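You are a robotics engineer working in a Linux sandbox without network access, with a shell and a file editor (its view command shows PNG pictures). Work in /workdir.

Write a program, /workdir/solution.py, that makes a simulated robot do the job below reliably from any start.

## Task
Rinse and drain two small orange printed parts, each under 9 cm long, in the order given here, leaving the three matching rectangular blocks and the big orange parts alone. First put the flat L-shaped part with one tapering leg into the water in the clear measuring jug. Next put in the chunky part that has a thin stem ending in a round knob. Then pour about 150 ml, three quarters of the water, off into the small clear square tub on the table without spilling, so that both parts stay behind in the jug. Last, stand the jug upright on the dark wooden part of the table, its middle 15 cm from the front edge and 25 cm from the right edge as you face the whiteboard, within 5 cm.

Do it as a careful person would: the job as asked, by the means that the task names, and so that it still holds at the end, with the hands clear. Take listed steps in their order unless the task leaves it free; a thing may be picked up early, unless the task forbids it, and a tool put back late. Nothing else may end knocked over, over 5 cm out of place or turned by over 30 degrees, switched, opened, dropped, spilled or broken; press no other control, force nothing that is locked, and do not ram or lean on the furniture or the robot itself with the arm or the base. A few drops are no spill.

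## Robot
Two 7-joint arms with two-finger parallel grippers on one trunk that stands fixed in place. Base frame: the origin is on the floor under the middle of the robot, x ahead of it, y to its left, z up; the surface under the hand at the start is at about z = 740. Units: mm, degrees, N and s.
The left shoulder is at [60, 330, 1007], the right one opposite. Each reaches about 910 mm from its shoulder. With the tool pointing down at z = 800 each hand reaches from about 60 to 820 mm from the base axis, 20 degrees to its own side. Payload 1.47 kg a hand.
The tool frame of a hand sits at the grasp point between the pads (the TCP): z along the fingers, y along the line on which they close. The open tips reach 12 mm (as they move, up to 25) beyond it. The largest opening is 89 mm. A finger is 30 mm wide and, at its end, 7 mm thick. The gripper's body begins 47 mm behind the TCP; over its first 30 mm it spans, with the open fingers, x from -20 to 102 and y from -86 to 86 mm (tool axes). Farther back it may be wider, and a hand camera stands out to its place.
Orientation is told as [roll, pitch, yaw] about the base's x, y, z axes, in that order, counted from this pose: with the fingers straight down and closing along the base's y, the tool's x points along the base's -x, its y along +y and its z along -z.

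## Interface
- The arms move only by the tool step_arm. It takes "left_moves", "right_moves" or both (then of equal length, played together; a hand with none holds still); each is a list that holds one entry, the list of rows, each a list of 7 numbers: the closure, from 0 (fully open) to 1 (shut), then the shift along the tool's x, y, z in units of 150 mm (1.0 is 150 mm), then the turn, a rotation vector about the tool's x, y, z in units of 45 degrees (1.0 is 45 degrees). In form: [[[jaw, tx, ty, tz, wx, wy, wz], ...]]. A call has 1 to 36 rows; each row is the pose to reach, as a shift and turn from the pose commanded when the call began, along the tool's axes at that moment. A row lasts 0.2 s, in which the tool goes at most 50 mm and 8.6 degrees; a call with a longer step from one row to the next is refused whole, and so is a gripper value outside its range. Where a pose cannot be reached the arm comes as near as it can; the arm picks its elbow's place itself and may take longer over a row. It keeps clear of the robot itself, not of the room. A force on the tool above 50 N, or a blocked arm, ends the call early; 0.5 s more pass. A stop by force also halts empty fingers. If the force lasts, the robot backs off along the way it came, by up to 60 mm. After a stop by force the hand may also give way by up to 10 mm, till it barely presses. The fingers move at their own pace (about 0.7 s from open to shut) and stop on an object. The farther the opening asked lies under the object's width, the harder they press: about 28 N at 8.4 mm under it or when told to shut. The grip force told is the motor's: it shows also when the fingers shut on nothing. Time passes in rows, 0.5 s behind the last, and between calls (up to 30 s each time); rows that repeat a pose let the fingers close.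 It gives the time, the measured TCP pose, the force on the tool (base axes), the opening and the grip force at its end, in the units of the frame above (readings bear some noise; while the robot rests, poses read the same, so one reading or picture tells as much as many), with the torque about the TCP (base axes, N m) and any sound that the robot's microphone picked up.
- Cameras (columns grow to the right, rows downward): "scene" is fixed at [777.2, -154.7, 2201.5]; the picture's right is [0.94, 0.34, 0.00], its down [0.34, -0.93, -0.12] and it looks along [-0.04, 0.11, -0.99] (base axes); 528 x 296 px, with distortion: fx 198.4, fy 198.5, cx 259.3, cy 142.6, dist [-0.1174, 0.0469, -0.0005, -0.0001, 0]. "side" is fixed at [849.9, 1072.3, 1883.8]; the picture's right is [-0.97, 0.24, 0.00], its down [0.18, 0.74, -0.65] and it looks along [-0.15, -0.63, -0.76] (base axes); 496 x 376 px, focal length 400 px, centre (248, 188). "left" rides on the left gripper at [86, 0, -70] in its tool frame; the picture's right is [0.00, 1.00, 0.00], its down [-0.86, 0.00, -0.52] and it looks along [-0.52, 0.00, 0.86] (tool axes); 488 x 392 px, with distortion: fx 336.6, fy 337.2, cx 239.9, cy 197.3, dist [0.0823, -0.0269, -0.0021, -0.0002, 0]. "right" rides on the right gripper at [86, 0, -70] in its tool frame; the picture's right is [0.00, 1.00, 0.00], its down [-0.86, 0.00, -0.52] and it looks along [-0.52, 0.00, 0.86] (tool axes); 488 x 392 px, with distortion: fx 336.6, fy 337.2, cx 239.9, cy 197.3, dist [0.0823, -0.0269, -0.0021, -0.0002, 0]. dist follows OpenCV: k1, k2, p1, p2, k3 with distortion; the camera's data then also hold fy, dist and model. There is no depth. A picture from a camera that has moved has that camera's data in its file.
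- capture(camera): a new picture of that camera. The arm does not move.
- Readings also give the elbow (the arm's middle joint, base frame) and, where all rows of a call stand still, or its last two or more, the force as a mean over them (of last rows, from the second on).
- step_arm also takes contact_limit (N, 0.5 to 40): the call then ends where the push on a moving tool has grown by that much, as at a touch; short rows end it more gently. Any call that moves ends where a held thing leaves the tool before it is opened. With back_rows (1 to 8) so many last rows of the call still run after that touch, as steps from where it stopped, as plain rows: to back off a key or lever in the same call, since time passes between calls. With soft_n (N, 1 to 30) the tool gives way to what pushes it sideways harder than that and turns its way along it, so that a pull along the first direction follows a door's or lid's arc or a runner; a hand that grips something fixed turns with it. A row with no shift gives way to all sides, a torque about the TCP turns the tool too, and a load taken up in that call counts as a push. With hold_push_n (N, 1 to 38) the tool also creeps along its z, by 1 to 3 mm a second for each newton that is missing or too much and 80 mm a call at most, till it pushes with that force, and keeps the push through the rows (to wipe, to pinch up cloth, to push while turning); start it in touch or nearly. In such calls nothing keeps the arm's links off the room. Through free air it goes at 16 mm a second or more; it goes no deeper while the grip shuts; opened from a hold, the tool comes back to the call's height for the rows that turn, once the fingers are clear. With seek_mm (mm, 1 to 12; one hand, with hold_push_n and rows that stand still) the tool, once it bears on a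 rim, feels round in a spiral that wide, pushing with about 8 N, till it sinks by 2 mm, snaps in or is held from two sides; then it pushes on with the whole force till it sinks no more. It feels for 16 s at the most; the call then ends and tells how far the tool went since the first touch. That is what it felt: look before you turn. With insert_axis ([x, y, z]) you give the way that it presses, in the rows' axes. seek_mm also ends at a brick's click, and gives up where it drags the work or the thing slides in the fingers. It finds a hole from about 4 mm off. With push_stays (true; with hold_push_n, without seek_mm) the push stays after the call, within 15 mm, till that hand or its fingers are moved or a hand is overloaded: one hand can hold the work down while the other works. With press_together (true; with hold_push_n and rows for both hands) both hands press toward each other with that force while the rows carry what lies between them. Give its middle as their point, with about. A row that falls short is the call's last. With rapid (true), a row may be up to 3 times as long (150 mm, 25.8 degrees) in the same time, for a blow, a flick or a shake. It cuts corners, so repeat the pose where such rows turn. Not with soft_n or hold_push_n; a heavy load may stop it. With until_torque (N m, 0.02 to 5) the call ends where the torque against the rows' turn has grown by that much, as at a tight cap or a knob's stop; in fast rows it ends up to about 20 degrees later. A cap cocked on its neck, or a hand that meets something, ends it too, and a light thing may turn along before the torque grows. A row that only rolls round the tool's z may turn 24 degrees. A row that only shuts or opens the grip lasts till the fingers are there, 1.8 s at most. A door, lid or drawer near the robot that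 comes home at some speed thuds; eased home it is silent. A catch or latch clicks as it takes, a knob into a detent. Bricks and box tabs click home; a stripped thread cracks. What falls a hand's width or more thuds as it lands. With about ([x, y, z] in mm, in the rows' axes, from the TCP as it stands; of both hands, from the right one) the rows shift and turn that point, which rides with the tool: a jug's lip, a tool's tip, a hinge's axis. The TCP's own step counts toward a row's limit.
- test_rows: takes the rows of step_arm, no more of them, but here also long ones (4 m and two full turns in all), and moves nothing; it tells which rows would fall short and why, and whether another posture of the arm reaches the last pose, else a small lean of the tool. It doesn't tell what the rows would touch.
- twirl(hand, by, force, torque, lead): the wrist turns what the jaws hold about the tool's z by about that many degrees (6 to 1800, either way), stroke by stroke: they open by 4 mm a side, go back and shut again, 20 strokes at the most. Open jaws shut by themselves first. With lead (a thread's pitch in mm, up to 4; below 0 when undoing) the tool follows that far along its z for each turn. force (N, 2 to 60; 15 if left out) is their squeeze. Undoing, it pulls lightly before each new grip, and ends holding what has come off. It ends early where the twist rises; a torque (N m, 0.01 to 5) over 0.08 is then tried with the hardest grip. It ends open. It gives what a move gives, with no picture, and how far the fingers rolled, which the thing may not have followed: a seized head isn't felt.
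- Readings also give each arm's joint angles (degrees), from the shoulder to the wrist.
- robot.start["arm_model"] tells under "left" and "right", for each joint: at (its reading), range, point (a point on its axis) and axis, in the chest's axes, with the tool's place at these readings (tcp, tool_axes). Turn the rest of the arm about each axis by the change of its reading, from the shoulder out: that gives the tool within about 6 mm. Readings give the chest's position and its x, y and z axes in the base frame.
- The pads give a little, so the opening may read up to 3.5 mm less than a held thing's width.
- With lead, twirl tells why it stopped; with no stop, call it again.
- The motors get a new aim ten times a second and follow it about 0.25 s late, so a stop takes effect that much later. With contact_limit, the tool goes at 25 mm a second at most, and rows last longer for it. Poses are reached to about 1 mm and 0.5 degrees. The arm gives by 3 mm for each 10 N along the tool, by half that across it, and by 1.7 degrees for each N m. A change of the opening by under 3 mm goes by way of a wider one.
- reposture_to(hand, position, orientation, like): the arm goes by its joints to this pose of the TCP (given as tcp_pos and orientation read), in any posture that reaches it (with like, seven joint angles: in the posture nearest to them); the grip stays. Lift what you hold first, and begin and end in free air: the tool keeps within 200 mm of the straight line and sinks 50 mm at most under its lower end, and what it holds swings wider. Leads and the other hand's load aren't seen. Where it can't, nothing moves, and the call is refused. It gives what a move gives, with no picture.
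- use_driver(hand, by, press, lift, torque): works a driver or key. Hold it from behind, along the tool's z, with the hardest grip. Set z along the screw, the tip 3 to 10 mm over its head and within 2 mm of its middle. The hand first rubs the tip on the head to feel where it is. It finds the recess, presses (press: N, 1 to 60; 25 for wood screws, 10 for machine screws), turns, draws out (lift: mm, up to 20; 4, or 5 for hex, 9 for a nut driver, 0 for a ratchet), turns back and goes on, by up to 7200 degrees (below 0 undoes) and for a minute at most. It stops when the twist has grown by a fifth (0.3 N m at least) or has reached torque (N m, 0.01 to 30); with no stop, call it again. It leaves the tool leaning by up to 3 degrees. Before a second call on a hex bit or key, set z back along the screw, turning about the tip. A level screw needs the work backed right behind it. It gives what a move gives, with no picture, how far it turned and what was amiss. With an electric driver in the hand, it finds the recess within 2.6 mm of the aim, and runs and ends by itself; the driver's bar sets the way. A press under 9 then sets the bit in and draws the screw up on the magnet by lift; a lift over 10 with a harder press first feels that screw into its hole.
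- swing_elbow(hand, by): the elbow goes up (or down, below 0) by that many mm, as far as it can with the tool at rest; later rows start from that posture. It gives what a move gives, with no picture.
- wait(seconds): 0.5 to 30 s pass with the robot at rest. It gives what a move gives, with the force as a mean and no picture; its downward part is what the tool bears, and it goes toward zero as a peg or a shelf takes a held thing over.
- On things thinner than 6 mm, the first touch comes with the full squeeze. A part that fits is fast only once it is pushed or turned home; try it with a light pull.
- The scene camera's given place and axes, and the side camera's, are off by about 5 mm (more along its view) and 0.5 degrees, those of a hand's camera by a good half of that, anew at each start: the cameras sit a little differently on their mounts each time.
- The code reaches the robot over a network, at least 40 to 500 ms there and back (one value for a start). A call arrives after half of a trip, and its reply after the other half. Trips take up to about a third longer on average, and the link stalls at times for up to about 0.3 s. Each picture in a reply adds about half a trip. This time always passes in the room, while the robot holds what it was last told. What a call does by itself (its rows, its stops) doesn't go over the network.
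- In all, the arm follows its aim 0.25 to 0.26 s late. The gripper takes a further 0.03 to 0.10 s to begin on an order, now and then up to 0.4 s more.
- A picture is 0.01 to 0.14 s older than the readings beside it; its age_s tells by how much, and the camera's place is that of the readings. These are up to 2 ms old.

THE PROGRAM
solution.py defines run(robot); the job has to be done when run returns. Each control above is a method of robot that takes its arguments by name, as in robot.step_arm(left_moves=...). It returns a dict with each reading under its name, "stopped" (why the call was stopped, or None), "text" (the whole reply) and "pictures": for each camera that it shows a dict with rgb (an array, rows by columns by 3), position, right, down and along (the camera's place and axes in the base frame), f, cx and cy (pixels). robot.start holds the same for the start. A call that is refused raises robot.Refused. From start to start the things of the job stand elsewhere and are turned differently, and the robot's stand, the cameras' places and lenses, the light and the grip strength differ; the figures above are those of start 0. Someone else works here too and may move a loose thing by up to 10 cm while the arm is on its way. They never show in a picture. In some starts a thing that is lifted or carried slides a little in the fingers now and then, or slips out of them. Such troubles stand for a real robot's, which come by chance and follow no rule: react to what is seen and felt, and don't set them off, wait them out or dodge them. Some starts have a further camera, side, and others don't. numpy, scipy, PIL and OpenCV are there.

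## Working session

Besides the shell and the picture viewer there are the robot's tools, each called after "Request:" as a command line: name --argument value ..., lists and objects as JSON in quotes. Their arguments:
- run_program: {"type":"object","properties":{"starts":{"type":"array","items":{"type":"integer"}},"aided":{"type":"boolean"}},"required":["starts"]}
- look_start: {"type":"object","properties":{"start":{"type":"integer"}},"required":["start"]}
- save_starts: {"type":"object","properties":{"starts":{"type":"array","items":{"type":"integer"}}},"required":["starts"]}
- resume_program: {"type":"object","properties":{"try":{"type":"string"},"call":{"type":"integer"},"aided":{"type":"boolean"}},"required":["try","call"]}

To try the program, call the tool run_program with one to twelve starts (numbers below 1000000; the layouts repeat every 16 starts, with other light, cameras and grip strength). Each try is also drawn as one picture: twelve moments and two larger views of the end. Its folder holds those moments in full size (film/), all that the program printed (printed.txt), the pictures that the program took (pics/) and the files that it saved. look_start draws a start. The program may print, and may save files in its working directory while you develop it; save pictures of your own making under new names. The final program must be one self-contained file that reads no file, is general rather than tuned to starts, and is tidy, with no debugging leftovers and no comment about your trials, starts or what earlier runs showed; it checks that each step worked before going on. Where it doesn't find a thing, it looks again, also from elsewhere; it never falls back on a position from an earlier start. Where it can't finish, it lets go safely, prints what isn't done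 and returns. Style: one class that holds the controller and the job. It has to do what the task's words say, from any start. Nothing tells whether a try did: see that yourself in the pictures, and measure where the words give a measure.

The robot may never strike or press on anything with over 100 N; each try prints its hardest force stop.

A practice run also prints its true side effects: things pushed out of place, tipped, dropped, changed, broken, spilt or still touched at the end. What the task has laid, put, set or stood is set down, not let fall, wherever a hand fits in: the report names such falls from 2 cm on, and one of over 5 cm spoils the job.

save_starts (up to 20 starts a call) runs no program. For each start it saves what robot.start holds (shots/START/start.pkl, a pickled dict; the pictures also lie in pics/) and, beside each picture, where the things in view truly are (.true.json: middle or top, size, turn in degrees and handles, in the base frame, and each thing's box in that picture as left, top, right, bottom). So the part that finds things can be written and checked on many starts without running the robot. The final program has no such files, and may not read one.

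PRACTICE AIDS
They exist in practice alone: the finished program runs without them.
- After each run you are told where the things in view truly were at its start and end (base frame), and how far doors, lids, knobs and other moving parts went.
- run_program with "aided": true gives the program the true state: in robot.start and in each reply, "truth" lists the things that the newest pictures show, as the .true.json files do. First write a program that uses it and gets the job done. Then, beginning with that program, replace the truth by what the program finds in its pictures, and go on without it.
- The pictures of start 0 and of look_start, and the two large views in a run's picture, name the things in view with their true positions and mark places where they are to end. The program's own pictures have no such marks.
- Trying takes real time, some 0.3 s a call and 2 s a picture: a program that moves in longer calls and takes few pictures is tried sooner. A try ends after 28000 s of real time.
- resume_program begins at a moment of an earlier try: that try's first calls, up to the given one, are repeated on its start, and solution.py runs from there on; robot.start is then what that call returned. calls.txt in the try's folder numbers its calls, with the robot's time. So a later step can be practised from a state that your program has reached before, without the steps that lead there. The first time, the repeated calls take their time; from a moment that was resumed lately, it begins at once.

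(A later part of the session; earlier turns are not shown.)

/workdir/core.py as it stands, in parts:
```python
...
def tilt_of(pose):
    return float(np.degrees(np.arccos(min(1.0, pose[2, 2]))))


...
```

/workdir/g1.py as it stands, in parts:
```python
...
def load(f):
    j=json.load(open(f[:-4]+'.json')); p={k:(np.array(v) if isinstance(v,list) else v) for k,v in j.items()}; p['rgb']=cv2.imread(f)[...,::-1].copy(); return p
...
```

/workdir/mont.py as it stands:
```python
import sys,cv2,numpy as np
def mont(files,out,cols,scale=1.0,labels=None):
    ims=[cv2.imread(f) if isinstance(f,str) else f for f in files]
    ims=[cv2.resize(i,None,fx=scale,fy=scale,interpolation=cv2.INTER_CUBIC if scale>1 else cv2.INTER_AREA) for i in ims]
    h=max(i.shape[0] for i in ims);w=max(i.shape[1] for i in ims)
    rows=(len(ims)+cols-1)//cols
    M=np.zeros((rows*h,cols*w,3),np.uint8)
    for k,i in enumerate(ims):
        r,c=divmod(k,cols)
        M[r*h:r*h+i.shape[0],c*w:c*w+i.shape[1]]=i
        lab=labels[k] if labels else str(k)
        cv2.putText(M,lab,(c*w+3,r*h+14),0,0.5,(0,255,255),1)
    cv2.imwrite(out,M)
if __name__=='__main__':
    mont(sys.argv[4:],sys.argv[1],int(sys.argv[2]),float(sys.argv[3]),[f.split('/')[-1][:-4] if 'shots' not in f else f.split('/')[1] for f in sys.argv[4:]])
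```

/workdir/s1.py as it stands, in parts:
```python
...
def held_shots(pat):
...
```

```bash
cd /workdir && cat s3.py; cat g1.py; grep -n "look " runs/028_start62/log.txt | awk '{print $1,$3,$4,$5}' | sed -n '25,90p' | tr '\n' ';'; cat src/h_job.py; cat src/c_motion.py
```

```text
import sys
from s1 import *
from mont import mont
ims=[];lab=[]
for a in sys.argv[1:]:
    run,idx=a.split(':'); idx=list(map(int,idx.split(',')))
    for f,i,s,tool,j in held_shots('runs/'+run):
        if i in idx:
            im=s['rgb'][...,::-1].copy()
            for u,v in project(s,silhouette(s,JUG['bodies'],j,8)[0]): cv2.circle(im,(int(u),int(v)),1,(0,255,0),-1)
            g=np.linalg.inv(j)@tool; ims.append(im); lab.append('%s %d (%.0f,%.0f,%.0f)'%(run,i,g[0,3],g[2,3],np.degrees(np.arctan2(g[0,2],-g[2,2]))))
mont(ims,'v/s.png',3,1.0,lab)
import sys,json,cv2,numpy as np,glob
sys.path.insert(0,'/workdir')
import core as S
def load(f):
    j=json.load(open(f[:-4]+'.json')); p={k:(np.array(v) if isinstance(v,list) else v) for k,v in j.items()}; p['rgb']=cv2.imread(f)[...,::-1].copy(); return p
def tool_of(p):
    R=np.column_stack([p['right'],p['down'],p['along']])@S.CAMERA_AXES; R=S.Rotation.from_matrix(R).as_matrix()
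    T=np.eye(4); T[:3,:3]=R; T[:3,3]=p['position']-R@S.CAMERA_PLACE; return T
if __name__=='__main__':
    tiles=[]
    for a in sys.argv[1:]:
        run,idx=a.split(':')
        for i in idx.split(','):
            f=glob.glob(f'runs/{run}/pics/{int(i):03d}_*.png')[0]; p=load(f); T=tool_of(p)
            g0=S.tool_pose((-69,0,124),180,-8); sup,g=S.find_grip(p,T,g0); jug=T@np.linalg.inv(g)
            print(f,'tool',T[:3,3].round(),'sup %.2f grip (%.0f %.0f lean %.0f) slide %.0f tilt %.0f az %.0f'%(sup,g[0,3],g[2,3],np.degrees(np.arctan2(g[0,2],-g[2,2])),S.slide(g,g0),S.tilt_of(jug),S.heading(jug[:3,1])-90))
            im=p['rgb'][...,::-1].copy()
            for u in S.project(p,S.silhouette(p,S.JUG['bodies'],jug,12)[0]): cv2.circle(im,tuple(int(x) for x in u),1,(0,255,0),-1)
            tiles.append(im)
    while len(tiles)%3: tiles.append(0*tiles[0])
    cv2.imwrite('v/s.png',np.vstack([np.hstack(tiles[i:i+3]) for i in range(0,len(tiles),3)]))
66:228/396 24 scene sight_tub;67:228/402 25 side sight_tub;68:228/406 26 left grip_is_firm;70:244/503 27 left grip_is_firm;72:244/528 28 right sight_tub;77:274/642 29 right sight_tub;79:274/647 30 left grip_is_firm;81:274/657 31 right poured;82:274/660 32 left poured;85:288/773 33 left grip_is_firm;87:295/841 34 left grip_is_firm;89:299/858 35 left grip_is_firm;93:305/878 36 left leave;96:315/900 37 left look_down;98:320/908 38 left look_down;101:320/923 39 right watch_tub;102:320/926 40 scene watch_tub;103:320/928 41 side watch_tub;105:336/940 42 left <genexpr>;107:346/961 43 left take_jug;111:357/1009 44 right sight_tub;112:357/1022 45 scene sight_tub;113:357/1031 46 side sight_tub;114:357/1038 47 left grip_is_firm;120:366/1076 48 left leave;122:376/1094 49 left look_down;125:381/1111 50 left look_down;128:381/1132 51 right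 watch_tub;129:381/1135 52 scene watch_tub;130:381/1137 53 side watch_tub;132:401/1147 54 left <genexpr>;134:412/1167 55 left take_jug;137:422/1198 56 right sight_tub;138:422/1207 57 scene sight_tub;139:422/1215 58 side sight_tub;140:422/1220 59 left grip_is_firm;143:434/1269 60 left grip_is_firm;146:441/1324 61 left grip_is_firm;149:449/1389 62 left grip_is_firm;151:455/1425 63 left grip_is_firm;155:461/1456 64 left leave;161:470/1490 65 left look_down;163:475/1498 66 left look_down;164:479/1505 67 left look_down;167:491/1523 68 left watch_tub;168:491/1525 69 scene watch_tub;169:491/1527 70 side watch_tub;171:501/1538 71 right <genexpr>;173:511/1554 72 right take_jug;176:521/1585 73 left sight_tub;177:521/1592 74 scene sight_tub;178:521/1599 75 side sight_tub;179:521/1604 76 right grip_is_firm;181:533/1654 77 right grip_is_firm;183:533/1669 78 left sight_tub;186:541/1702 79 left sight_tub;188:541/1709 80 right grip_is_firm;193:572/1880 81 right grip_is_firm;198:594/1985 82 right grip_is_firm;203:616/2047 83 right grip_is_firm;208:637/2105 84 right grip_is_firm;210:637/2113 85 left poured;211:637/2114 86 right poured;214:653/2160 87 right grip_is_firm;216:660/2181 88 right grip_is_firm;218:665/2195 89 right grip_is_firm;
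    # ------------------------------------------------------------------ the job

    def settle_jug(self, goal, set_down):
        """Sees that the jug has been set down at the goal, and does that if not. Gives the orange area in it."""
        for _ in range(6):
            area = self.measure_jug()
            if set_down and np.linalg.norm(middle_of(self.jug) - goal) < 18:
                return area
            set_down = self.move_jug([goal, self.handover_place(goal)])
        raise RuntimeError("the jug could not be set down at its place")

    def report(self, covered):
        """Checks and prints the result, when orange things cover an area in the jug."""
        self.tub, picture = self.locate(TUB, self.tub)
        faults = []
        if abs(self.to_pour) > POUR_TOLERANCE:
            faults.append(f"the water poured off is not about {POUR_ML:.0f} ml")
        if covered < 900 or orange_in(picture, self.tub, 28) > 400:
            faults.append("the parts are not both in the jug")
        print(f"Not done as asked: {'; '.join(faults)}." if faults else "The job is done.",
              f"By weight, {POUR_ML - self.to_pour:.0f} ml were poured off.")

    def do_job(self):
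        steps = [f"put {part['name']} into the jug" for part in PARTS]
        steps += ["pour the water off", "stand the jug at its place", "check the result"]
        try:
            covered = self.measure_jug()
            self.tub = self.locate(TUB, None)[0]
            for part in PARTS:
                covered = self.rinse(part, covered)
                steps.pop(0)
            goal = self.find_goal()
            set_down = self.drain(goal)
            steps.pop(0)
            covered = self.settle_jug(goal, set_down)
            steps.pop(0)
            self.report(covered)
        except RuntimeError as trouble:
            print(f"Stopped: {trouble}. Not done: {'; '.join(steps)}.")
        if self.jug_has_fallen:
            print("The jug slipped out of the hand on the way and may have splashed.")
        self.park(self.working)
class JugRinser:
    """The controller of both arms and the job that it does."""

    def __init__(self, robot):
        self.robot = robot
        self.readings = robot.start
        self.models = robot.start["arm_model"]
        self.chest = np.array(robot.start["chest position"], float)
        self.closure = {hand: 0.0 for hand in HANDS}
        self.working = "left"
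        self.table_views = itertools.cycle(BENCH_VIEWS + WOOD_VIEWS)
        self.known_pinches = {}
        self.jug = self.tub = None
        self.grip = None                # the pose of the tool on the held jug
        self.first_grip = None          # that pose as it was taken, and as the hand's camera showed it then
        self.jug_has_fallen = False
        self.jug_in_the_way = True
        self.alarms = {"jug": 0, "tub": 0, "grip": 0}
        self.watchers = {}
        self.drained_weight = None
        self.to_pour = POUR_ML

    # ------------------------------------------------------------------ readings

    def pose(self, hand):
        pose = shift(self.readings[hand + "_tcp_pos"])
        angles = self.readings[hand + "_orientation"]
        pose[:3, :3] = Rotation.from_euler("xyz", angles, degrees=True).as_matrix() @ ZERO_ORIENTATION
        return pose

    def joints(self, hand):
        return np.array(self.readings[hand + "_joint angles"], float)

    def opening(self, hand):
        return self.readings[hand + "_gripper_width"]

    def weigh(self, hand, seconds):
        """The mean downward force on the tool."""
        self.readings = self.robot.wait(seconds=seconds)
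        return -self.readings[hand + "_mean force"][2]

    def holds_something(self, hand):
        return self.closure[hand] == 1 and self.opening(hand) > 5

    def from_shoulder(self, hand, pose):
        """The level way from the arm's shoulder to the wrist, for a tool pose."""
        return (apply(pose, [0, 0, -170]) - self.chest - self.models[hand]["point"][0])[:2]

    @staticmethod
    def other(hand):
        return HANDS[hand == "left"]

    # ------------------------------------------------------------------ kinematics

    def forward(self, hand, joints):
        """Tool places, tool axes, joint places and joint axes for rows of joint angles."""
        model, count = self.models[hand], len(joints)
        rotation, offset = np.tile(np.eye(3), (count, 1, 1)), np.tile(self.chest, (count, 1))
        places, axes = np.empty((count, 7, 3)), np.empty((count, 7, 3))
        for j in range(7):
            axis, point = unit(model["axis"][j]), np.array(model["point"][j])
            places[:, j], axes[:, j] = rotation @ point + offset, rotation @ axis
            cross = np.cross(np.eye(3), axis)
            angle = np.radians(joints[:, j] - model["at"][j])[:, None, None]
            rotation = rotation @ (np.eye(3) + np.sin(angle) * cross + (1 - np.cos(angle)) * (cross @ cross))
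            offset = places[:, j] - rotation @ point
        return rotation @ model["tcp"] + offset, rotation @ np.transpose(model["tool_axes"]), places, axes

    def solve(self, hand, poses, joints, rounds, centring=0.0):
        """Brings each row of joint angles to its pose. Gives the angles and their strain."""
        low, high = np.transpose(self.models[hand]["range"])
        for left in range(rounds, -1, -1):
            tcp, tool, places, axes = self.forward(hand, joints)
            twist = Rotation.from_matrix(poses[..., :3, :3] @ tool.transpose(0, 2, 1)).as_rotvec()
            error = np.hstack([(poses[..., :3, 3] - tcp) / 250, twist])
            if left == 0:
                break
            jacobian = np.concatenate([np.cross(axes, tcp[:, None] - places) / 250, axes], 2)
            inverse = jacobian @ np.linalg.inv(jacobian.transpose(0, 2, 1) @ jacobian + 2e-3 * np.eye(6))
            pull = -centring * (left > 5) * ((2 * joints - low - high) / (high - low)) ** 3
            step = pull + np.einsum("nij,nj->ni", inverse, error - np.einsum("nij,ni->nj", jacobian, pull))
            step /= np.maximum(1, np.abs(step).max(1, keepdims=True) / 0.35)
            joints = np.clip(joints + np.degrees(step), low, high)
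        missed = np.linalg.norm(error, axis=1) > 0.012
        return joints, self.strain(hand, joints, places) + 10.0 * missed

    def strain(self, hand, joints, places):
        """How near postures are to a limit or a collision: 0 is at ease, 1 is too near."""
        low, high = np.transpose(self.models[hand]["range"])
        elbow, wrist, flange = places[:, 3], places[:, 5], places[:, 6]
        links = np.stack([elbow, (elbow + wrist) / 2, wrist, flange], 1)
        others = self.forward(self.other(hand), self.joints(self.other(hand))[None])[2][0]
        terms = [(35 - np.minimum(joints - low, high - joints).min(1)) / 27,
                 (62 - joints[:, 3]) / 27, (joints[:, 3] - 138) / 24,
                 (35 - joints[:, 5]) / 75, (np.abs(joints[:, 2]) - 25) / 70,
                 (1100 - elbow[:, 2]) / 150, (TABLE_Z + 150 - wrist[:, 2]) / 55,
                 (200 - np.linalg.norm(links[..., :2], axis=2).min(1)) / 70,
                 (200 - np.linalg.norm(links[:, :, None] - others[:2], axis=3).min((1, 2))) / 50,
                 (95 - self.clearance(links).min(1)) / 30]
        return np.linalg.norm(np.maximum(terms, 0), ord=4, axis=0)

    def clearance(self, points):
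        """How far points are from the vessels that stand on the table."""
        columns = [] if self.tub is None else [(self.tub, 48, TUB_HEIGHT)]
        if self.jug is not None and self.jug_in_the_way:
            columns += [(self.jug, 66, JUG_HEIGHT), (self.jug @ shift([-80, 0, 0]), 22, JUG_HEIGHT)]
        distances = [np.full(points.shape[:-1], 500.0)]
        for foot, radius, height in columns:
            aside = np.linalg.norm(points[..., :2] - foot[:2, 3], axis=-1) - radius
            distances.append(np.hypot(np.maximum(aside, 0), np.maximum(points[..., 2] - TABLE_Z - height, 0)))
        return np.min(distances, 0)

    def postures(self, hand, poses):
        """Several postures for each pose, from spread guesses. Gives angles and strains by pose."""
        sense = np.sign(self.models[hand]["axis"][0][2])
        seeds = np.array([[0, 15, 0, 100, roll, 60, spin] for roll, spin in
                          ((0, 0), (0, 120), (0, -120), (60, -110), (-60, 110), (60, 60), (-60, -60))], float)
        joints = np.tile(np.vstack([seeds, self.joints(hand)]), (len(poses), 1, 1))
        for rows, pose in zip(joints, poses):
            rows[:-1, 0] = sense * heading(self.from_shoulder(hand, pose))
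        joints, strain = self.solve(hand, np.repeat(poses, len(seeds) + 1, 0), joints.reshape(-1, 7), 30, centring=0.2)
        return joints.reshape(len(poses), -1, 7), strain.reshape(len(poses), -1)

    def track(self, hand, joints, paths):
        """Follows one path of poses from each posture. Gives the last angles and the worst strain."""
        worst = np.zeros(len(joints))
        for poses in np.swapaxes(paths, 0, 1):
            joints, strain = self.solve(hand, poses, joints, 5)
            worst = np.maximum(worst, strain)
        return joints, worst

    def easiest(self, options, hands=HANDS):
        """Picks from options that each begin with a cost and a path of tool poses.

        Gives the hand, its posture at the beginning of the path and the option, or None if all are too hard.
        """
        choices = []
        for hand in hands if options else ():
            paths = np.array([option[1] for option in options])
            joints = self.postures(hand, paths[:, 0])[0]
            each = joints.shape[1]
            joints = joints.reshape(-1, 7)
            strain = self.track(hand, joints, np.repeat(paths, each, 0))[1]
            costs = (np.repeat([option[0] for option in options], each) + strain + 10 * (strain > 1.1)
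                     + np.abs(joints - self.joints(hand)).max(1) / 800 + 0.2 * (hand != self.working))
            if costs.min() < 10:
                choices.append((costs.min(), hand, joints[costs.argmin()], options[costs.argmin() // each]))
        return cheapest(choices)[1:] if choices else None
```

```bash
cd /workdir && python3 - <<'E'
import pickle,cv2,numpy as np
from mont import mont
import core as S
sh=pickle.load(open('runs/028_start62/shots.pkl','rb'))
ims=[];lab=[]
for i in (47,55,59,60,61,62,63,64,65):
    s=sh[i]; im=s['rgb'][...,::-1].copy()
    t=[t for t in (s['truth'] or []) if t['name']=='measuring jug']
    print(i,s['tag'],t and (t[0]['centre'],t[0].get('tilt'),t[0].get('yaw')), s['readings']['left_tcp_pos'],s['readings']['left_orientation'],s['readings']['left_gripper_width'],s['readings']['left_moment'],s['readings']['left_force'])
    ims.append(im); lab.append(str(i))
mont(ims,'v/s.png',3,1.0,lab)
E
```

```text
47 check_grip ([430.0, -117.0, 841.0], 23, -137.0) [412.4, -133.4, 934.3] [0.1, 17.0, 42.6] 22.2 [-0.06, 0.08, 0.02] [1.2, 0.5, -4.1]
55 take_jug ([413.0, -132.0, 813.0], 0, -155.0) [359.5, -156.9, 864.2] [0.2, -8.1, 25.2] 21.2 [-0.14, 0.04, 0.01] [-0.6, 0.4, 2.6]
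59 check_grip ([436.0, -121.0, 867.0], 20, -155.0) [402.3, -136.9, 935.3] [-0.2, 11.7, 25.1] 21.2 [-0.07, 0.21, -0.02] [0.7, -0.1, -3.6]
60 check_grip ([402.0, 30.0, 833.0], 54, -100.0) [381.8, 45.8, 935.8] [0.0, 12.2, 85.0] 22.8 [-0.03, 0.04, 0.02] [-0.2, -0.5, -3.0]
61 check_grip ([434.0, -137.0, 877.0], 63, -102.0) [415.9, -104.8, 976.8] [0.1, 21.7, 84.9] 22.8 [0.15, 0.1, -0.03] [-0.3, 0.4, -3.2]
62 check_grip ([431.0, -156.0, 835.0], 40, -98.0) [411.1, -165.1, 939.9] [-0.5, 1.3, 85.3] 22.8 [0.01, 0.09, -0.01] [0.1, 0.3, -2.3]
63 check_grip ([428.0, -170.0, 843.0], 34, -98.0) [409.4, -191.4, 946.3] [0.4, -5.9, 85.0] 22.8 [-0.04, 0.08, -0.03] [-0.1, -0.5, -3.1]
64 leave ([429.0, -169.0, 835.0], 34, -98.0) [410.1, -188.2, 938.0] [0.3, -5.0, 84.9] 22.8 [-0.05, 0.08, -0.01] [0.6, -0.1, -2.3]
65 look_down ([449.0, -217.0, 812.0], 0, -94.0) [398.9, 237.4, 1039.1] [0.2, 24.9, 90.1] 88.9 [-0.01, 0.01, 0.0] [0.0, 0.0, -0.6]
```

View /workdir/v/s.png

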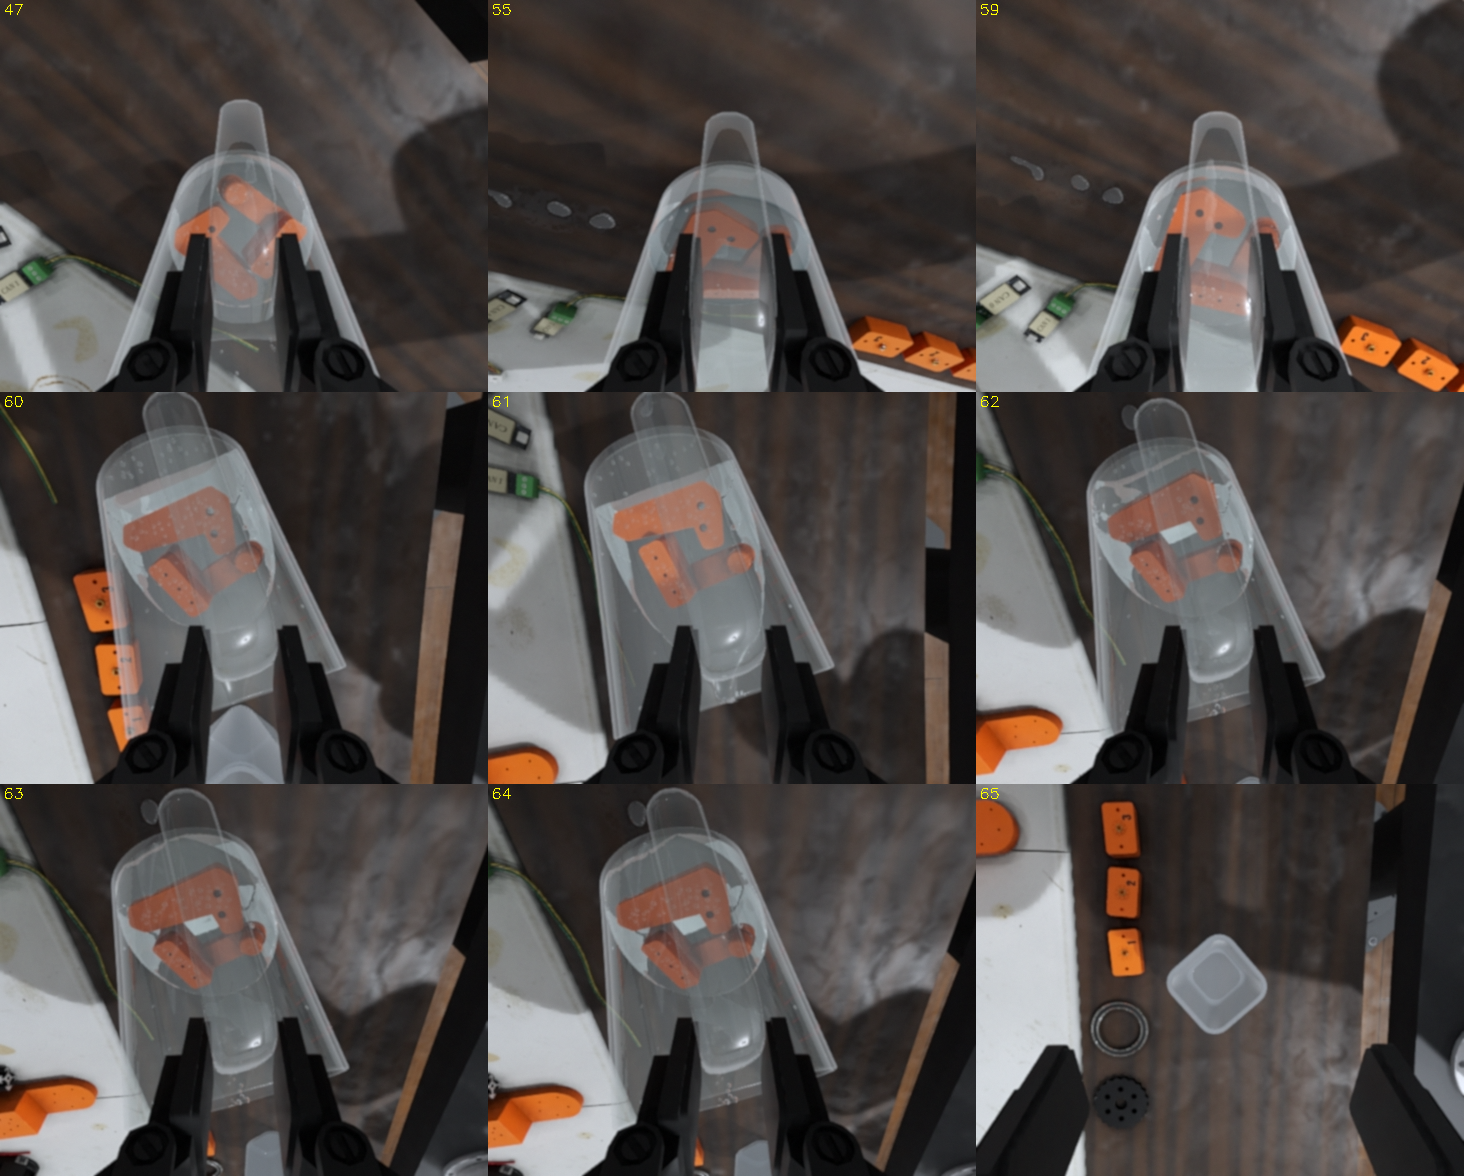

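```bash
cd /workdir && cat s1.py; cat s4.py | head -50; ls runs/*/shots.pkl | wc -l; cat src/b_models.py | head -60; cat src/d_moves.py; cat src/e_look.py
```

```text
import pickle,glob,sys,numpy as np
from core import *
def tool_of(s,hand):
    r=s['readings']; p=shift(r[hand+'_tcp_pos']); p[:3,:3]=Rotation.from_euler('xyz',r[hand+'_orientation'],degrees=True).as_matrix()@ZERO_ORIENTATION; return p
def true_jug(s,tool):
    t=[t for t in (s['truth'] or []) if t['name']=='measuring jug']
    if not t: return None
    t=t[0]; az=heading(tool[:3,1])+90
    best=None
    for a in (az,az+180):
        for sg in (1,-1):
            p=shift(t['centre'])@turn('z',a)@turn('y',sg*t['tilt'])@shift([13.5,0,-72.5])
            h=apply(p,[-80,0,80]); d=np.linalg.norm(h-t['handles'][0])
            if best is None or d<best[0]: best=(d,p)
    return best[1]
def held_shots(pat):
    for f in sorted(glob.glob(pat)):
        try: S=pickle.load(open(f+'/shots.pkl','rb'))
        except Exception: continue
        for i,s in enumerate(S):
            h=s['cam']
            if h in HANDS and 'readings' in s and 18<s['readings'][h+'_gripper_width']<25 and s['tag'] in('take_jug','check_grip','poured','leave'):
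                tool=tool_of(s,h); j=true_jug(s,tool)
                if j is not None: yield f,i,s,tool,j
if __name__=='__main__':
    last=None; out=[]
    for f,i,s,tool,j in held_shots('runs/01[89]_*'):
        g=np.linalg.inv(j)@tool; lean=np.degrees(np.arctan2(g[0,2],-g[2,2])); tilt=np.degrees(np.arccos(min(1,j[2,2])))
        if f!=last: print('\n'+f[5:],end=' '); last=f
        if f.endswith('35') and i>45: continue
        print('%s%d(%.0f,%.0f,%.0f|%.0f)'%(s['tag'][0],i,g[0,3],g[2,3],lean,tilt),end=' ')
import sys,time
from s1 import *
def desc(g): return np.array([g[0,3],g[2,3],np.degrees(np.arctan2(g[0,2],-g[2,2]))])
rows=[]; t0=time.time(); nominal=None
for pat in sys.argv[1:]:
  for f,i,s,tool,j in held_shots(pat):
    if f.endswith('019_start35') and i>45: continue
    g=desc(np.linalg.inv(j)@tool)
    if '/01' in f:
        if s['tag']=='take_jug': nominal=tool_pose((g[0],0,g[1]),180,-g[2])
    else:
        if s['tag']!='take_jug' or g[2]>61: continue
        nominal=tool_pose((-72,0,124),180,-8 if g[2]<50 else -15)
    sup,p=find_held_jug(s,tool,nominal); e=desc(np.linalg.inv(p)@tool)-g
    lip=j[:3,:3].T@(apply(p,JUG_LIP)-apply(j,JUG_LIP)); rows.append((sup,*e,*lip))
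    if sup<0.5 or abs(e[2])>2.5 or np.abs(e[:2]).max()>5 or g[2]>33: print(f[5:],i,s['tag'],g.round(),'sup %.2f'%sup,'err',e.round(1),'lip',lip.round())
r=np.array(rows); np.set_printoptions(precision=2,suppress=True); print(len(r),'mean',r.mean(0),'sd',r.std(0),'min sup',r[:,0].min(),'%.1fs each'%((time.time()-t0)/len(r)))
96
def rounded(x, y, half_x, half_y, radius, steps=4):
    """The outline of a rectangle with round corners."""
    angles = np.radians(np.arange(4)[:, None] * 90 + np.linspace(0, 90, steps))
    signs = np.array([[1, 1], [-1, 1], [-1, -1], [1, -1]])[:, None]
    arcs = radius * np.stack([np.cos(angles), np.sin(angles)], -1)
    return ([x, y] + signs * [half_x - radius, half_y - radius] + arcs).reshape(-1, 2)


def disc(x, y, radius, steps=10):
    return rounded(x, y, radius, radius, radius, steps)


def solid(*levels):
    """The corners of a convex body from pairs of a height and an outline."""
    return np.concatenate([np.column_stack([outline, np.full(len(outline), z)]) for z, outline in levels])


def printed_part(name, *prisms):
    """A part made of prisms, each an outline and a height, about its centre of mass."""
    bodies, skin, masses, centres = [], [], [], []
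    for outline, height in prisms:
        outline = np.array(outline, float)
        moments = cv2.moments(outline.astype(np.float32))
        masses.append(moments["m00"] * height)
        centres.append([moments["m10"] / moments["m00"], moments["m01"] / moments["m00"], height / 2])
        bodies.append(solid((0, outline), (height, outline)))
        ring = np.concatenate([np.linspace(a, b, int(np.linalg.norm(b - a) / 2) + 1, endpoint=False)
                               for a, b in zip(outline, np.roll(outline, -1, 0))])
        skin.append(solid(*((z, ring) for z in np.linspace(0, height, int(height / 4) + 2))))
    centre = np.average(centres, 0, masses)
    bodies = [body - centre for body in bodies]
    return {"name": name, "bodies": bodies, "skin": np.concatenate(skin) - centre,
            "rests": resting_poses(np.concatenate(bodies))}


def resting_poses(corners):
    """The poses in which a body lies firmly on the plane z = 0, the one on its base first."""
    poses = []
    for *down, offset in sorted(ConvexHull(corners).equations.tolist(), key=lambda face: face[2]):
        pose = shift(-offset * UP)
        pose[:3, :3] = Rotation.align_vectors([-UP], [down])[0].as_matrix()
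        placed = apply(pose, corners)
        foot = cv2.convexHull(placed[placed[:, 2] < 0.3, :2].astype(np.float32))
        if cv2.pointPolygonTest(foot, (0, 0), True) > 1.5 and all(pose[2, :3] @ known[2, :3] < 0.98 for known in poses):
            poses.append(pose)
    return poses


def rest_of(part, pose):
    """The resting pose of a part that has the same side down as a pose."""
    return max(part["rests"], key=lambda rest: rest[2, :3] @ pose[2, :3])


def pinches(points):
    """Firm pinches of a part that lies on z = 0 round the origin, as cost, tool pose, width and opening."""
    found = []
    for azimuth, lean in itertools.product(range(0, 360, 3), (0, 20, 40, 55)):
        level = points @ turn("z", azimuth)[:3, :3]
        for offset in range(-32, 33, 4):
            tips = turn("z", azimuth) @ tool_pose([offset, 0, 3.5 + 15 * np.sin(np.radians(lean))], 0, lean)
    # ------------------------------------------------------------------ moving

    def rows(self, hand, poses):
        """The rows of step_arm that lead through poses."""
        back = np.linalg.inv(self.pose(hand))
        steps = [back @ pose for pose in poses]
        return [[self.closure[hand], *(step[:3, 3] / 150).tolist(),
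                 *(Rotation.from_matrix(step[:3, :3]).as_rotvec(degrees=True) / 45).tolist()] for step in steps]

    def step(self, hand, poses, **options):
        """One call of step_arm. Gives why it was stopped or refused, or None."""
        try:
            self.readings = self.robot.step_arm(**{hand + "_moves": [self.rows(hand, poses)]}, **options)
        except self.robot.Refused as refusal:
            return f"refused: {refusal}"
        return self.readings["stopped"]

    def move(self, hand, path, speed=220.0, spin=38.0, **options):
        """Goes through the poses of path, easing in and out. Gives why it was stopped, or None."""
        path = [self.pose(hand), *path]
        gaps = np.array([gap(a, b) for a, b in zip(path, path[1:])])
        times = np.r_[0, np.cumsum((gaps / [speed, spin]).max(1) + 1e-6)]
        calls = int(max(times[-1] / 6.4, gaps[:, 1].sum() / 170)) + 1
        count = int(np.ceil(times[-1] / calls / 0.2)) + 3
        pace = np.minimum(4, np.minimum(np.arange(1, count + 1), np.arange(count, 0, -1)))
        for call in range(calls):
            moments = (call + np.cumsum(pace) / pace.sum()) * times[-1] / calls
            places = np.minimum(np.interp(moments, times, np.arange(len(path))), len(path) - 1 - 1e-9)
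            poses = [blend(path[int(at)], path[int(at) + 1], at % 1) for at in places]
            stopped = self.step(hand, poses, **options)
            distance, angle = gap(self.pose(hand), poses[-1])
            if stopped or distance > 12 or angle > 4:
                return stopped or "the arm fell short"
        return None

    def feel(self, hand, path, speed=25.0, **options):
        """Moves slowly and stops at a touch. Gives why it was stopped, or None."""
        return self.move(hand, path, speed, contact_limit=TOUCH, **options)

    def set_opening(self, hand, width):
        self.closure[hand] = float(np.clip(1 - width / FULL_OPENING, 0, 1))
        self.step(hand, [self.pose(hand)])
        return self.opening(hand)

    def raised(self, hand, pose):
        """The pose lifted to travel height and drawn in as far as the arm's reach needs it."""
        if pose[2, 3] >= TRAVEL_Z:
            return pose
        outward = self.from_shoulder(hand, pose)
        return shift([*(unit(outward) * min(0, 610 - np.linalg.norm(outward))), TRAVEL_Z - pose[2, 3]]) @ pose

    def travel(self, hand, pose, joints=None):
        """Crosses the table to a pose, at travel height and into an easy posture. Tells whether it got there."""
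        if self.pose(hand)[2, 3] < TRAVEL_Z - 15 and self.move(hand, [self.raised(hand, self.pose(hand))]):
            return False
        if joints is None:
            options, strains = (a[0] for a in self.postures(hand, [pose]))
            joints = options[np.argmin(strains + np.abs(options - self.joints(hand)).max(1) / 800)]
        high = self.raised(hand, pose)
        like, strain = self.solve(hand, high, joints[None], 10)
        if strain[0] > 5:
            return False
        line = [blend(self.pose(hand), high, share) for share in np.linspace(0, 1, 9)[1:]]
        end, strain = self.track(hand, self.joints(hand)[None], np.array([line]))
        if strain[0] > 0.9 or np.abs(end - like).max() > 20:
            if not self.reposture(hand, high, like[0]) and strain[0] > 5:
                return False
        if max(gap(self.pose(hand), high)) > 2 and self.move(hand, [high]):
            return False
        return pose is high or self.feel(hand, [pose]) is None

    def reposture(self, hand, pose, joints):
        """Goes to a pose by the joints. Tells whether the robot took the call."""
        angles = Rotation.from_matrix(pose[:3, :3] @ ZERO_ORIENTATION).as_euler("xyz", degrees=True)
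        try:
            self.readings = self.robot.reposture_to(hand=hand, position=pose[:3, 3].tolist(),
                                                    orientation=angles.tolist(), like=joints.tolist())
        except self.robot.Refused:
            return False
        return True

    def park(self, hand):
        """Takes a hand out of the way, to where it watches the dark wood."""
        resting = viewing_pose(*RESTING_VIEWS[hand])
        if max(gap(self.pose(hand), resting)) > 10:
            self.travel(hand, resting)

    def go(self, hand, pose, joints=None):
        """Parks the other hand and travels. Tells whether it got there."""
        self.park(self.other(hand))
        self.working = hand
        return self.travel(hand, pose, joints)

    # ------------------------------------------------------------------ looking

    def look(self, camera):
        return self.robot.capture(camera=camera)["pictures"][camera]

    def views(self, views):
        """A picture from each of the views that can be reached."""
        for hand, eye, target in views:
            if self.go(hand, viewing_pose(eye, (*target, TABLE_Z), 0)):
                yield self.look(hand)

    def look_down(self, pose):
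        """A picture from above of the table round a pose."""
        target = np.array([*pose[:2, 3], TABLE_Z + 60])
        options = []
        for azimuth, ahead in itertools.product(range(-90, 91, 30), (40, -40, -140, -260)):
            eye = target + apply(turn("z", azimuth), [ahead, 0, 340])
            options.append((abs(ahead - 40) / 400, [viewing_pose(eye, target, azimuth)]))
        choice = self.easiest(options)
        if choice:
            hand, joints, (_, path) = choice
            self.go(hand, path[0], joints)
        return self.look(self.working)

    def locate(self, vessel, near):
        """Measures a vessel from above, searching the wood if it is not near a pose. Gives its pose and the picture."""
        spotted = (find_vessel(picture, vessel, *WOOD_AREA) for picture in self.views(WOOD_VIEWS))
        for support, pose in itertools.chain([] if near is None else [(1.0, near)], spotted):
            for _ in range(3):
                if support < 0.42:
                    break
                aim, picture = pose, self.look_down(pose)
                support, pose = find_vessel(picture, vessel, *around(aim, 150))
                if support > 0.42 and apart(pose, aim) < 45:
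                    return pose, picture
        raise RuntimeError(f"{vessel['name']} is not to be seen standing on the table")

    def measure_jug(self):
        """Measures the jug anew. Gives the orange area in it."""
        last, (self.jug, picture) = self.jug, self.locate(JUG, self.jug)
        if last is not None and apart(last, self.jug) > 12:
            self.alarms["jug"] = 0
        return orange_in(picture, self.jug, 56)

    def watch_tub(self, hand):
        """Notes the cameras that stand still and see the tub while a hand pours, and by how much each is off."""
        self.park(self.other(hand))
        self.watchers = {}
        for camera in sorted(set(self.robot.start["pictures"]) - {hand}):
            support, pose = find_vessel(self.look(camera), TUB, *around(self.tub, 50))
            if support > 0.42 and apart(pose, self.tub) < 30:
                self.watchers[camera] = pose[:3, 3] - self.tub[:3, 3]

    def sight_tub(self):
        """The matches of the tub in the cameras that watch it."""
        for camera, error in self.watchers.items():
            support, pose = find_vessel(self.look(camera), TUB, *around(self.tub, 130), [shift(error) @ self.tub])
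            if support > 0.55:
                yield support, shift(-error) @ pose

    def heed(self, name, in_place):
        """Tells whether to go on after a check. A check that has twice raised a false alarm is overruled."""
        self.alarms[name] += not in_place
        return in_place or self.alarms[name] > 2

    def jug_is_still_there(self, hand):
        sightings = (find_vessel(self.look(camera), JUG, *around(self.jug, 130), [self.jug])
                     for camera in (hand, self.other(hand)))
        return self.heed("jug", any(support > 0.18 and apart(pose, self.jug) < 14 for support, pose in sightings))

    def tub_is_still_there(self):
        return self.heed("tub", any(apart(pose, self.tub) < 10 for _, pose in self.sight_tub()))

    def find_goal(self):
        """The place for the jug, from the table's front right corner as seen in two views."""
        for picture in self.views(CORNER_VIEWS):
            contrast, corner = find_corner(picture)
            if contrast > 0.15 and np.all(corner[:2, 3] < self.jug[:2, 3] - [50, 0]):
                place = corner[:2, 3]
                for second in self.views([("right", (*(place + [200, 40]), 1260), place + [80, 30])]):
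                    contrast, again = find_corner(second)
                    if contrast > 0.15 and apart(corner, again) < 25:
                        return (apply(corner, GOAL_FROM_CORNER) + apply(again, GOAL_FROM_CORNER))[:2] / 2
        raise RuntimeError("the table's front right corner is not to be seen")
```

```bash
cd /workdir && cat > s5.py <<'E'
import sys
from s1 import *
last=None
for pat in sys.argv[1:]:
  for f,i,s,tool,j in held_shots(pat):
    g=np.linalg.inv(j)@tool; lean=np.degrees(np.arctan2(g[0,2],-g[2,2])); tilt=tilt_of(j)
    if f!=last: print('\n'+f[5:],end=' '); last=f
    if s['tag']=='take_jug': print('\n   TAKE',s['cam'],end=' '); prev=None
    cur=np.array([g[0,3],g[2,3],lean])
    if prev is None or np.abs(cur-prev).max()>4:
        print('t%.0f(%.0f,%.0f,%.0f|%.0f)'%(s['readings']['time'],*cur,tilt),end=' '); prev=cur
E
python3 s5.py 'runs/02[0-9]_*' 2>&1 | awk 'BEGIN{RS="\n02"}{n=gsub(/t[0-9]+\(/,"&"); k=gsub(/TAKE/,"&"); if(n>k+2||k>2) print "02"$0}' | cut -c1-230
```

```text
020_start33 
   TAKE right t33(-79,130,25|0) t39(-77,129,15|0) 
   TAKE right t51(-84,120,25|0) t57(-81,120,14|1) 
   TAKE right t68(-87,110,25|0) t74(-83,111,14|1) 
   TAKE right t87(-84,124,45|0) t92(-81,125,34|1) 
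   TAKE right t104(-88,115,45|0) t111(-86,114,35|0) 
   TAKE right t124(-86,122,60|0) t130(-85,123,49|1) 
   TAKE right t143(-80,119,-0|0) t149(-78,116,-8|2) 
   TAKE right t161(-80,109,-0|0) t166(-76,106,-7|2) 
   TAKE right t179(-82,114,15|0) t185(-78,114,4|1) 
   TAKE right t197(-72,134,0|0) t203(-74,133,-10|0) 
020_start35 
   TAKE right t31(-78,130,25|0) t36(-76,131,14|1) 
   TAKE right t47(-81,120,25|0) t52(-79,120,14|1) 
   TAKE right t64(-86,111,25|0) t69(-83,109,15|0) 
   TAKE right t80(-83,125,45|0) t86(-82,124,35|0) 
   TAKE right t97(-88,114,45|0) t103(-86,113,35|0) 
   TAKE right t114(-87,123,60|0) t119(-87,122,50|0) 
   TAKE right t132(-81,120,0|0) t137(-75,119,-10|1) 
   TAKE right t148(-79,109,0|0) t156(-75,109,-10|1) 
   TAKE right t168(-81,115,15|0) t175(-79,114,5|1) 
   TAKE right t187(-73,132,0|0) t192(-71,133,-11|1) 
021_start33 
   TAKE right t41(-79,129,25|0) t51(-81,137,28|3) 
   TAKE right t65(-71,133,-0|0) t74(-73,135,8|8) 
   TAKE right t88(-73,128,0|0) t98(-72,128,5|5) 
   TAKE right t112(-72,122,-0|0) t121(-71,123,5|6) 
   TAKE right t135(-77,133,-0|0) t144(-79,136,14|14) 
   TAKE right t157(-75,131,10|0) 
021_start34 
   TAKE right t41(-79,132,25|0) t50(-79,131,29|4) 
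   TAKE right t64(-71,134,-0|0) t73(-72,135,6|6) 
   TAKE right t86(-72,128,0|0) t95(-71,128,6|6) 
   TAKE right t108(-72,123,-0|0) t117(-71,123,6|6) 
   TAKE right t130(-77,133,-0|0) t139(-80,136,13|13) 
   TAKE right t152(-74,132,10|0) 
022_start33 
   TAKE right t46(-78,124,25|0) t55(-79,132,27|2) 
   TAKE right t73(-79,118,25|0) 
   TAKE right t101(-75,131,15|0) 
   TAKE right t128(-75,124,15|0) 
   TAKE right t156(-75,116,15|0) 
   TAKE right t183(-72,124,8|0) 
   TAKE right t210(-81,123,35|0) t220(-82,123,39|4) 
   TAKE right t246(-85,128,60|0) t255(-84,125,68|8) 
   TAKE right t274(-85,121,60|0) t283(-83,120,66|6) 
   TAKE right t302(-83,122,75|0) t310(-81,117,89|14) 
   TAKE right t329(-82,128,90|0) t338(-81,125,96|6) 
   TAKE right t355(-80,119,90|0) t365(-80,117,95|5) 
022_start34 
   TAKE right t41(-78,125,25|0) 
   TAKE right t68(-78,117,25|0) 
   TAKE right t94(-75,132,15|0) 
   TAKE right t120(-75,124,15|0) 
   TAKE right t146(-75,118,15|0) 
   TAKE right t172(-73,123,8|0) 
   TAKE right t199(-81,122,35|0) 
   TAKE right t235(-85,128,60|0) t243(-83,119,81|21) 
   TAKE right t260(-85,120,60|0) t268(-84,119,65|5) 
   TAKE right t286(-84,123,75|0) t294(-81,117,89|14) 
   TAKE right t312(-81,126,90|0) t320(-81,123,96|6) 
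   TAKE right t338(-81,120,90|0) t346(-80,118,95|5) 
023_start33 
   TAKE right t34(-79,125,25|0) t39(-79,124,15|0) 
   TAKE right t51(-77,124,20|0) t57(-76,124,9|1) 
   TAKE right t69(-74,123,15|0) t74(-74,123,4|1) 
   TAKE right t87(-74,127,15|0) t92(-74,127,4|1) 
   TAKE right t104(-73,125,11|0) t110(-74,123,1|0) 
   TAKE right t122(-73,123,8|0) t128(-73,122,-2|0) 
   TAKE right t140(-73,130,8|0) t145(-73,128,-2|0) 
   TAKE right t158(-71,118,8|0) t164(-73,111,1|3) 
   TAKE right t176(-71,123,4|0) t181(-72,124,-7|1) 
023_start34 
   TAKE right t34(-78,125,25|0) t39(-78,123,15|0) 
   TAKE right t51(-77,125,20|0) t56(-75,125,9|1) 
   TAKE right t68(-74,123,15|0) t73(-76,122,5|0) 
   TAKE right t85(-75,127,15|0) t90(-73,127,4|1) 
   TAKE right t102(-73,124,11|0) t107(-74,122,1|0) 
   TAKE right t118(-73,124,8|0) t124(-73,122,-2|0) 
   TAKE right t135(-72,130,8|0) t141(-72,128,-2|0) 
   TAKE right t153(-72,117,8|0) 
   TAKE right t169(-71,124,4|0) t175(-73,122,-6|0) 
024_start33 
   TAKE left t324(-72,125,8|0) 
   TAKE left t378(-72,125,8|0) 
   TAKE left t431(-72,125,8|0) t443(-73,139,8|35) t451(-76,145,10|37) t478(-81,142,30|55) 
   TAKE left t549(-73,125,8|0) t693(-77,129,16|5) 
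024_start38 
   TAKE right t269(-72,123,8|0) t281(-74,146,9|36) t295(-82,156,14|40) t318(-83,157,20|6) t324(-87,157,27|8) 
   TAKE right t366(-76,126,15|0) t387(-78,131,19|36) 
028_start55 
   TAKE left t211(-71,125,8|0) t228(-73,130,11|22) t257(-74,135,12|50) t357(-75,139,9|17) 
028_start61 
   TAKE left t216(-76,125,15|0) t240(-80,131,26|31) t251(-76,134,22|2) 
   TAKE left t297(-73,125,8|0) t308(-74,134,12|24) 
028_start62 
   TAKE left t218(-73,124,8|0) t274(-76,130,17|55) 
   TAKE left t346(-71,124,3|0) t357(-72,149,6|23) 
   TAKE left t412(-73,124,8|0) t434(-88,144,42|54) 
   TAKE right t511(-75,126,15|0) t653(-78,131,23|25) t665(-74,134,19|2) 
```

```bash
cd /workdir && sed -n 60,99p src/b_models.py; head -30 ex11.py; head -30 ex12.py; head -20 ex13.py; python3 - <<'E'
import pickle
s=pickle.load(open('runs/028_start62/shots.pkl','rb'))[55]
print([t for t in s['truth'] if 'jug' in t['name']])
E
```

```text
            tips = turn("z", azimuth) @ tool_pose([offset, 0, 3.5 + 15 * np.sin(np.radians(lean))], 0, lean)
            x, _, z = ((points - tips[:3, 3]) @ tips[:3, :3]).T
            between, beside = level[(z < -1.5) & (np.abs(x) < 13)], level[(z < -1.5) & (np.abs(x) < 20), 1]
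            if len(between) < 40 or np.ptp(beside) > 72:
                continue
            low, high = between[:, 1].min(), between[:, 1].max()
            first, second = between[between[:, 1] < low + 1.3, ::2], between[between[:, 1] > high - 1.3, ::2]
            facing = np.minimum(first.max(0), second.max(0)) - np.maximum(first.min(0), second.min(0))
            if facing.min() < 2:
                continue
            cost = (0.6 * (1 - np.minimum(facing / 11, 1).prod()) + abs(offset) / 70 + (lean / 92) ** 2
                    + ((high - low) / 82) ** 4 + 0.08 * max(0, np.ptp(beside) - (high - low) - 2))
            finger_reach = np.sqrt(55 ** 2 - ((high - low) / 2 - 9) ** 2) - 30
            opening = min(FULL_OPENING, np.ptp(beside) + 22)
            found.append((cost, tips @ shift([0, -(low + high) / 2, -finger_reach]), high - low, opening))
    distinct = []
    for pinch in sorted(found, key=lambda pinch: pinch[0]):
        if pinch[0] < 1.4 and all(d > 14 or angle > 16 for d, angle in (gap(pinch[1], kept[1]) for kept in distinct)):
            distinct.append(pinch)
    return distinct


JUG = {"name": "the jug",
       "bodies": [solid((0, disc(0, 0, 50)), (JUG_HEIGHT, disc(0, 0, 60))),
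                  solid((75, [(55, 0)]), (JUG_HEIGHT, [(45, 39), (45, -39), (69, 10), (69, -10), JUG_LIP[:2]])),
                  solid((124, rounded(-75, 0, 23, 10.8, 1)), (136, rounded(-71, 0, 19, 10.8, 1))),
                  solid((30, rounded(-93, 0, 5, 10.6, 3)), (124, rounded(-93, 0, 5, 10.8, 3)))],
       "search yaws": (0,), "fit yaws": range(0, 360, 5)}
TUB = {"name": "the tub",
       "bodies": [solid((0, rounded(0, 0, 28.5, 28.5, 10)), (TUB_HEIGHT, rounded(0, 0, 38, 38, 15)))],
       "search yaws": (0, 30, 60), "fit yaws": range(0, 90, 10)}
PARTS = (printed_part("the flat L-shaped part",
                      ([(-33, 16), (-33, 23), (-22.5, 29), (31.5, 3), (33.5, -10), (5.5, -12.5), (-27.7, 9.7)], 15),
                      ([(33.5, -10), (11.8, -34), (2.7, -30), (1.8, -27), (5.5, -11), (30, -8)], 15)),
         printed_part("the chunky part with the knob",
                      (rounded(0, -24, 22.8, 8.7, 4), 25.5),
                      (rounded(12, 2, 9.2, 30, 8.7), 11),
                      (disc(12, 22, 7.5, 4), 18)))


def run(robot):
    c=Dev(robot); hand='left'; res=[]
    try:
        c.measure_jug(); c.tub=c.locate(TUB,None)[0]; c.jug_in_the_way=False
        home=c.jug.copy()
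        grip,op,back=(tool_pose((-93,8,103),-90,90),24,55) if SIDE else (tool_pose((-73,0,130),180,-15),72,70)
        c.grip=grip
        def tell(tag):
            p=c.look('right',tag); t=[t for t in p['truth'] if t['name']=='measuring jug']; r=c.readings
            rel=t and apply(np.linalg.inv(c.held_jug(hand)),t[0]['centre'])
            c.log(tag,c.pose(hand)[:3,3],r['left_gripper_width'],'rel',rel,t and (t[0].get('yaw'),t[0].get('tilt')))
            return t and t[0]
        for k in range(6):
            g=c.jug@grip; before=g@shift([0,0,-back])
            j,st=(a[0] for a in c.postures(hand,[before]))
            if k==0 and not c.go(hand,before,j[st.argmin()]): print('no way'); break
            if k: c.move(hand,[before],speed=60.0)
            c.set_opening(hand,op)
            if c.feel(hand,[g]): res.append('blocked'); break
            c.set_opening(hand,0)
            c.move(hand,[shift(15*UP)@g],speed=20.0); c.weigh(hand,1.5)
            h=home@grip
            for d in ((0,0,120),(0,-120,150),(20,60,200),(0,0,120)):
                c.move(hand,[shift(d)@h],speed=100.0); t=tell(str(d))
                if not c.holds_something(hand): break
            if c.holds_something(hand):
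                res.append('t%d'%t['tilt'])
                c.move(hand,[shift(45*UP)@h],speed=80.0); c.feel(hand,[shift(-8*UP)@h],speed=12.0)
            else: res.append('LOST')
            c.set_opening(hand,op); c.move(hand,[c.pose(hand)@shift([0,0,-back])],speed=40.0); t=tell('left')
GRIPS=[(25,-76,124),(20,-74,124),(15,-72,123),(15,-72,127),(11,-70,123),(8,-69,123),(8,-69,128),(8,-68,117),(4,-67,123)]
def run(robot):
    c=Dev(robot); hand='right'
    try:
        c.measure_jug(); c.jug_in_the_way=False
        def truth(tag):
            p=c.look(hand,tag); return [t for t in p['truth'] if t['name']=='measuring jug'][0]
        t=c.known['measuring jug']
        for k,(lean,x,z) in enumerate(GRIPS):
            c.jug=standing(*t['centre'][:2],t['yaw']+180)@shift([13.5,0,0])
            grip=tool_pose((x,0,z),180,-lean); g=c.jug@grip; before=g@shift([0,0,-70]); c.grip=grip
            if k==0:
                j,st=(a[0] for a in c.postures(hand,[before]))
                if not c.go(hand,before,j[st.argmin()]): print('no way'); break
            elif c.move(hand,[before],speed=100.0): print('short',lean,x,z); continue
            c.set_opening(hand,72)
            r=c.feel(hand,[g])
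            if r: print(lean,x,z,'blocked',gap(c.pose(hand),g))
            else:
                w=c.set_opening(hand,0); truth('take_jug'); ms=[]
                for a in (2,4,6,8,10):
                    c.step(hand,[g@turn('y',a)]*2); ms.append('%.2f'%(c.jug[:3,1]@c.readings[hand+'_moment']))
                t=truth('check_grip'); print(lean,x,z,'w',w,' '.join(ms),c.readings[hand+'_force'],t['tilt'])
            c.set_opening(hand,72); c.move(hand,[c.pose(hand)@shift([0,0,-70])],speed=100.0); t=truth('left')
    except Exception as e: c.log(_tb.format_exc()); print('CRASH',repr(e))
    c.dump()
GRIPS=[(25,-76,124),(25,-75,117),(15,-72,130),(15,-72,123),(15,-71,117),(8,-69,123),(35,-79,122),(60,-84,128),(60,-83,120),(75,-82,122),(90,-79,126),(90,-79,119)]
def run(robot):
    c=Dev(robot); hand='right'; o='left'
    try:
        c.measure_jug(); c.jug_in_the_way=False
        def truth(tag):
            p=c.look(hand,tag); return [t for t in p['truth'] if t['name']=='measuring jug'][0]
        t=c.known['measuring jug']; home=standing(*t['centre'][:2],t['yaw']+180)@shift([13.5,0,0])
        c.park(o); c.park(hand); c.set_opening(o,0)
        for k,(lean,x,z) in enumerate(GRIPS):
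            c.jug=standing(*t['centre'][:2],t['yaw']+180)@shift([13.5,0,0])
            grip=tool_pose((x,0,z),180,-lean); g=c.jug@grip; before=g@shift([0,0,-60]); c.grip=grip
            if k==0 or lean>=60 and GRIPS[k-1][0]<60:
                j,st=(a[0] for a in c.postures(hand,[before]))
                if not c.travel(hand,before,j[st.argmin()]): print('no way'); break
            elif c.move(hand,[before],speed=100.0): print('short',lean,x,z); continue
            press=standing(*c.jug[:2,3],heading(c.jug[:3,0]))@tool_pose((62,0,145+25+20),0,-20)
            c.travel(o,press) if k==0 else c.move(o,[press])
            c.set_opening(hand,72)
            r=c.feel(hand,[g])
[{'name': 'measuring jug', 'centre': [413.0, -132.0, 813.0], 'size': [173.0, 120.0, 145.0], 'yaw': -155.0, 'tilt': 0, 'foot_top_z': [740.0, 885.0], 'handles': [[340.0, -166.0, 820.0]]}]
```

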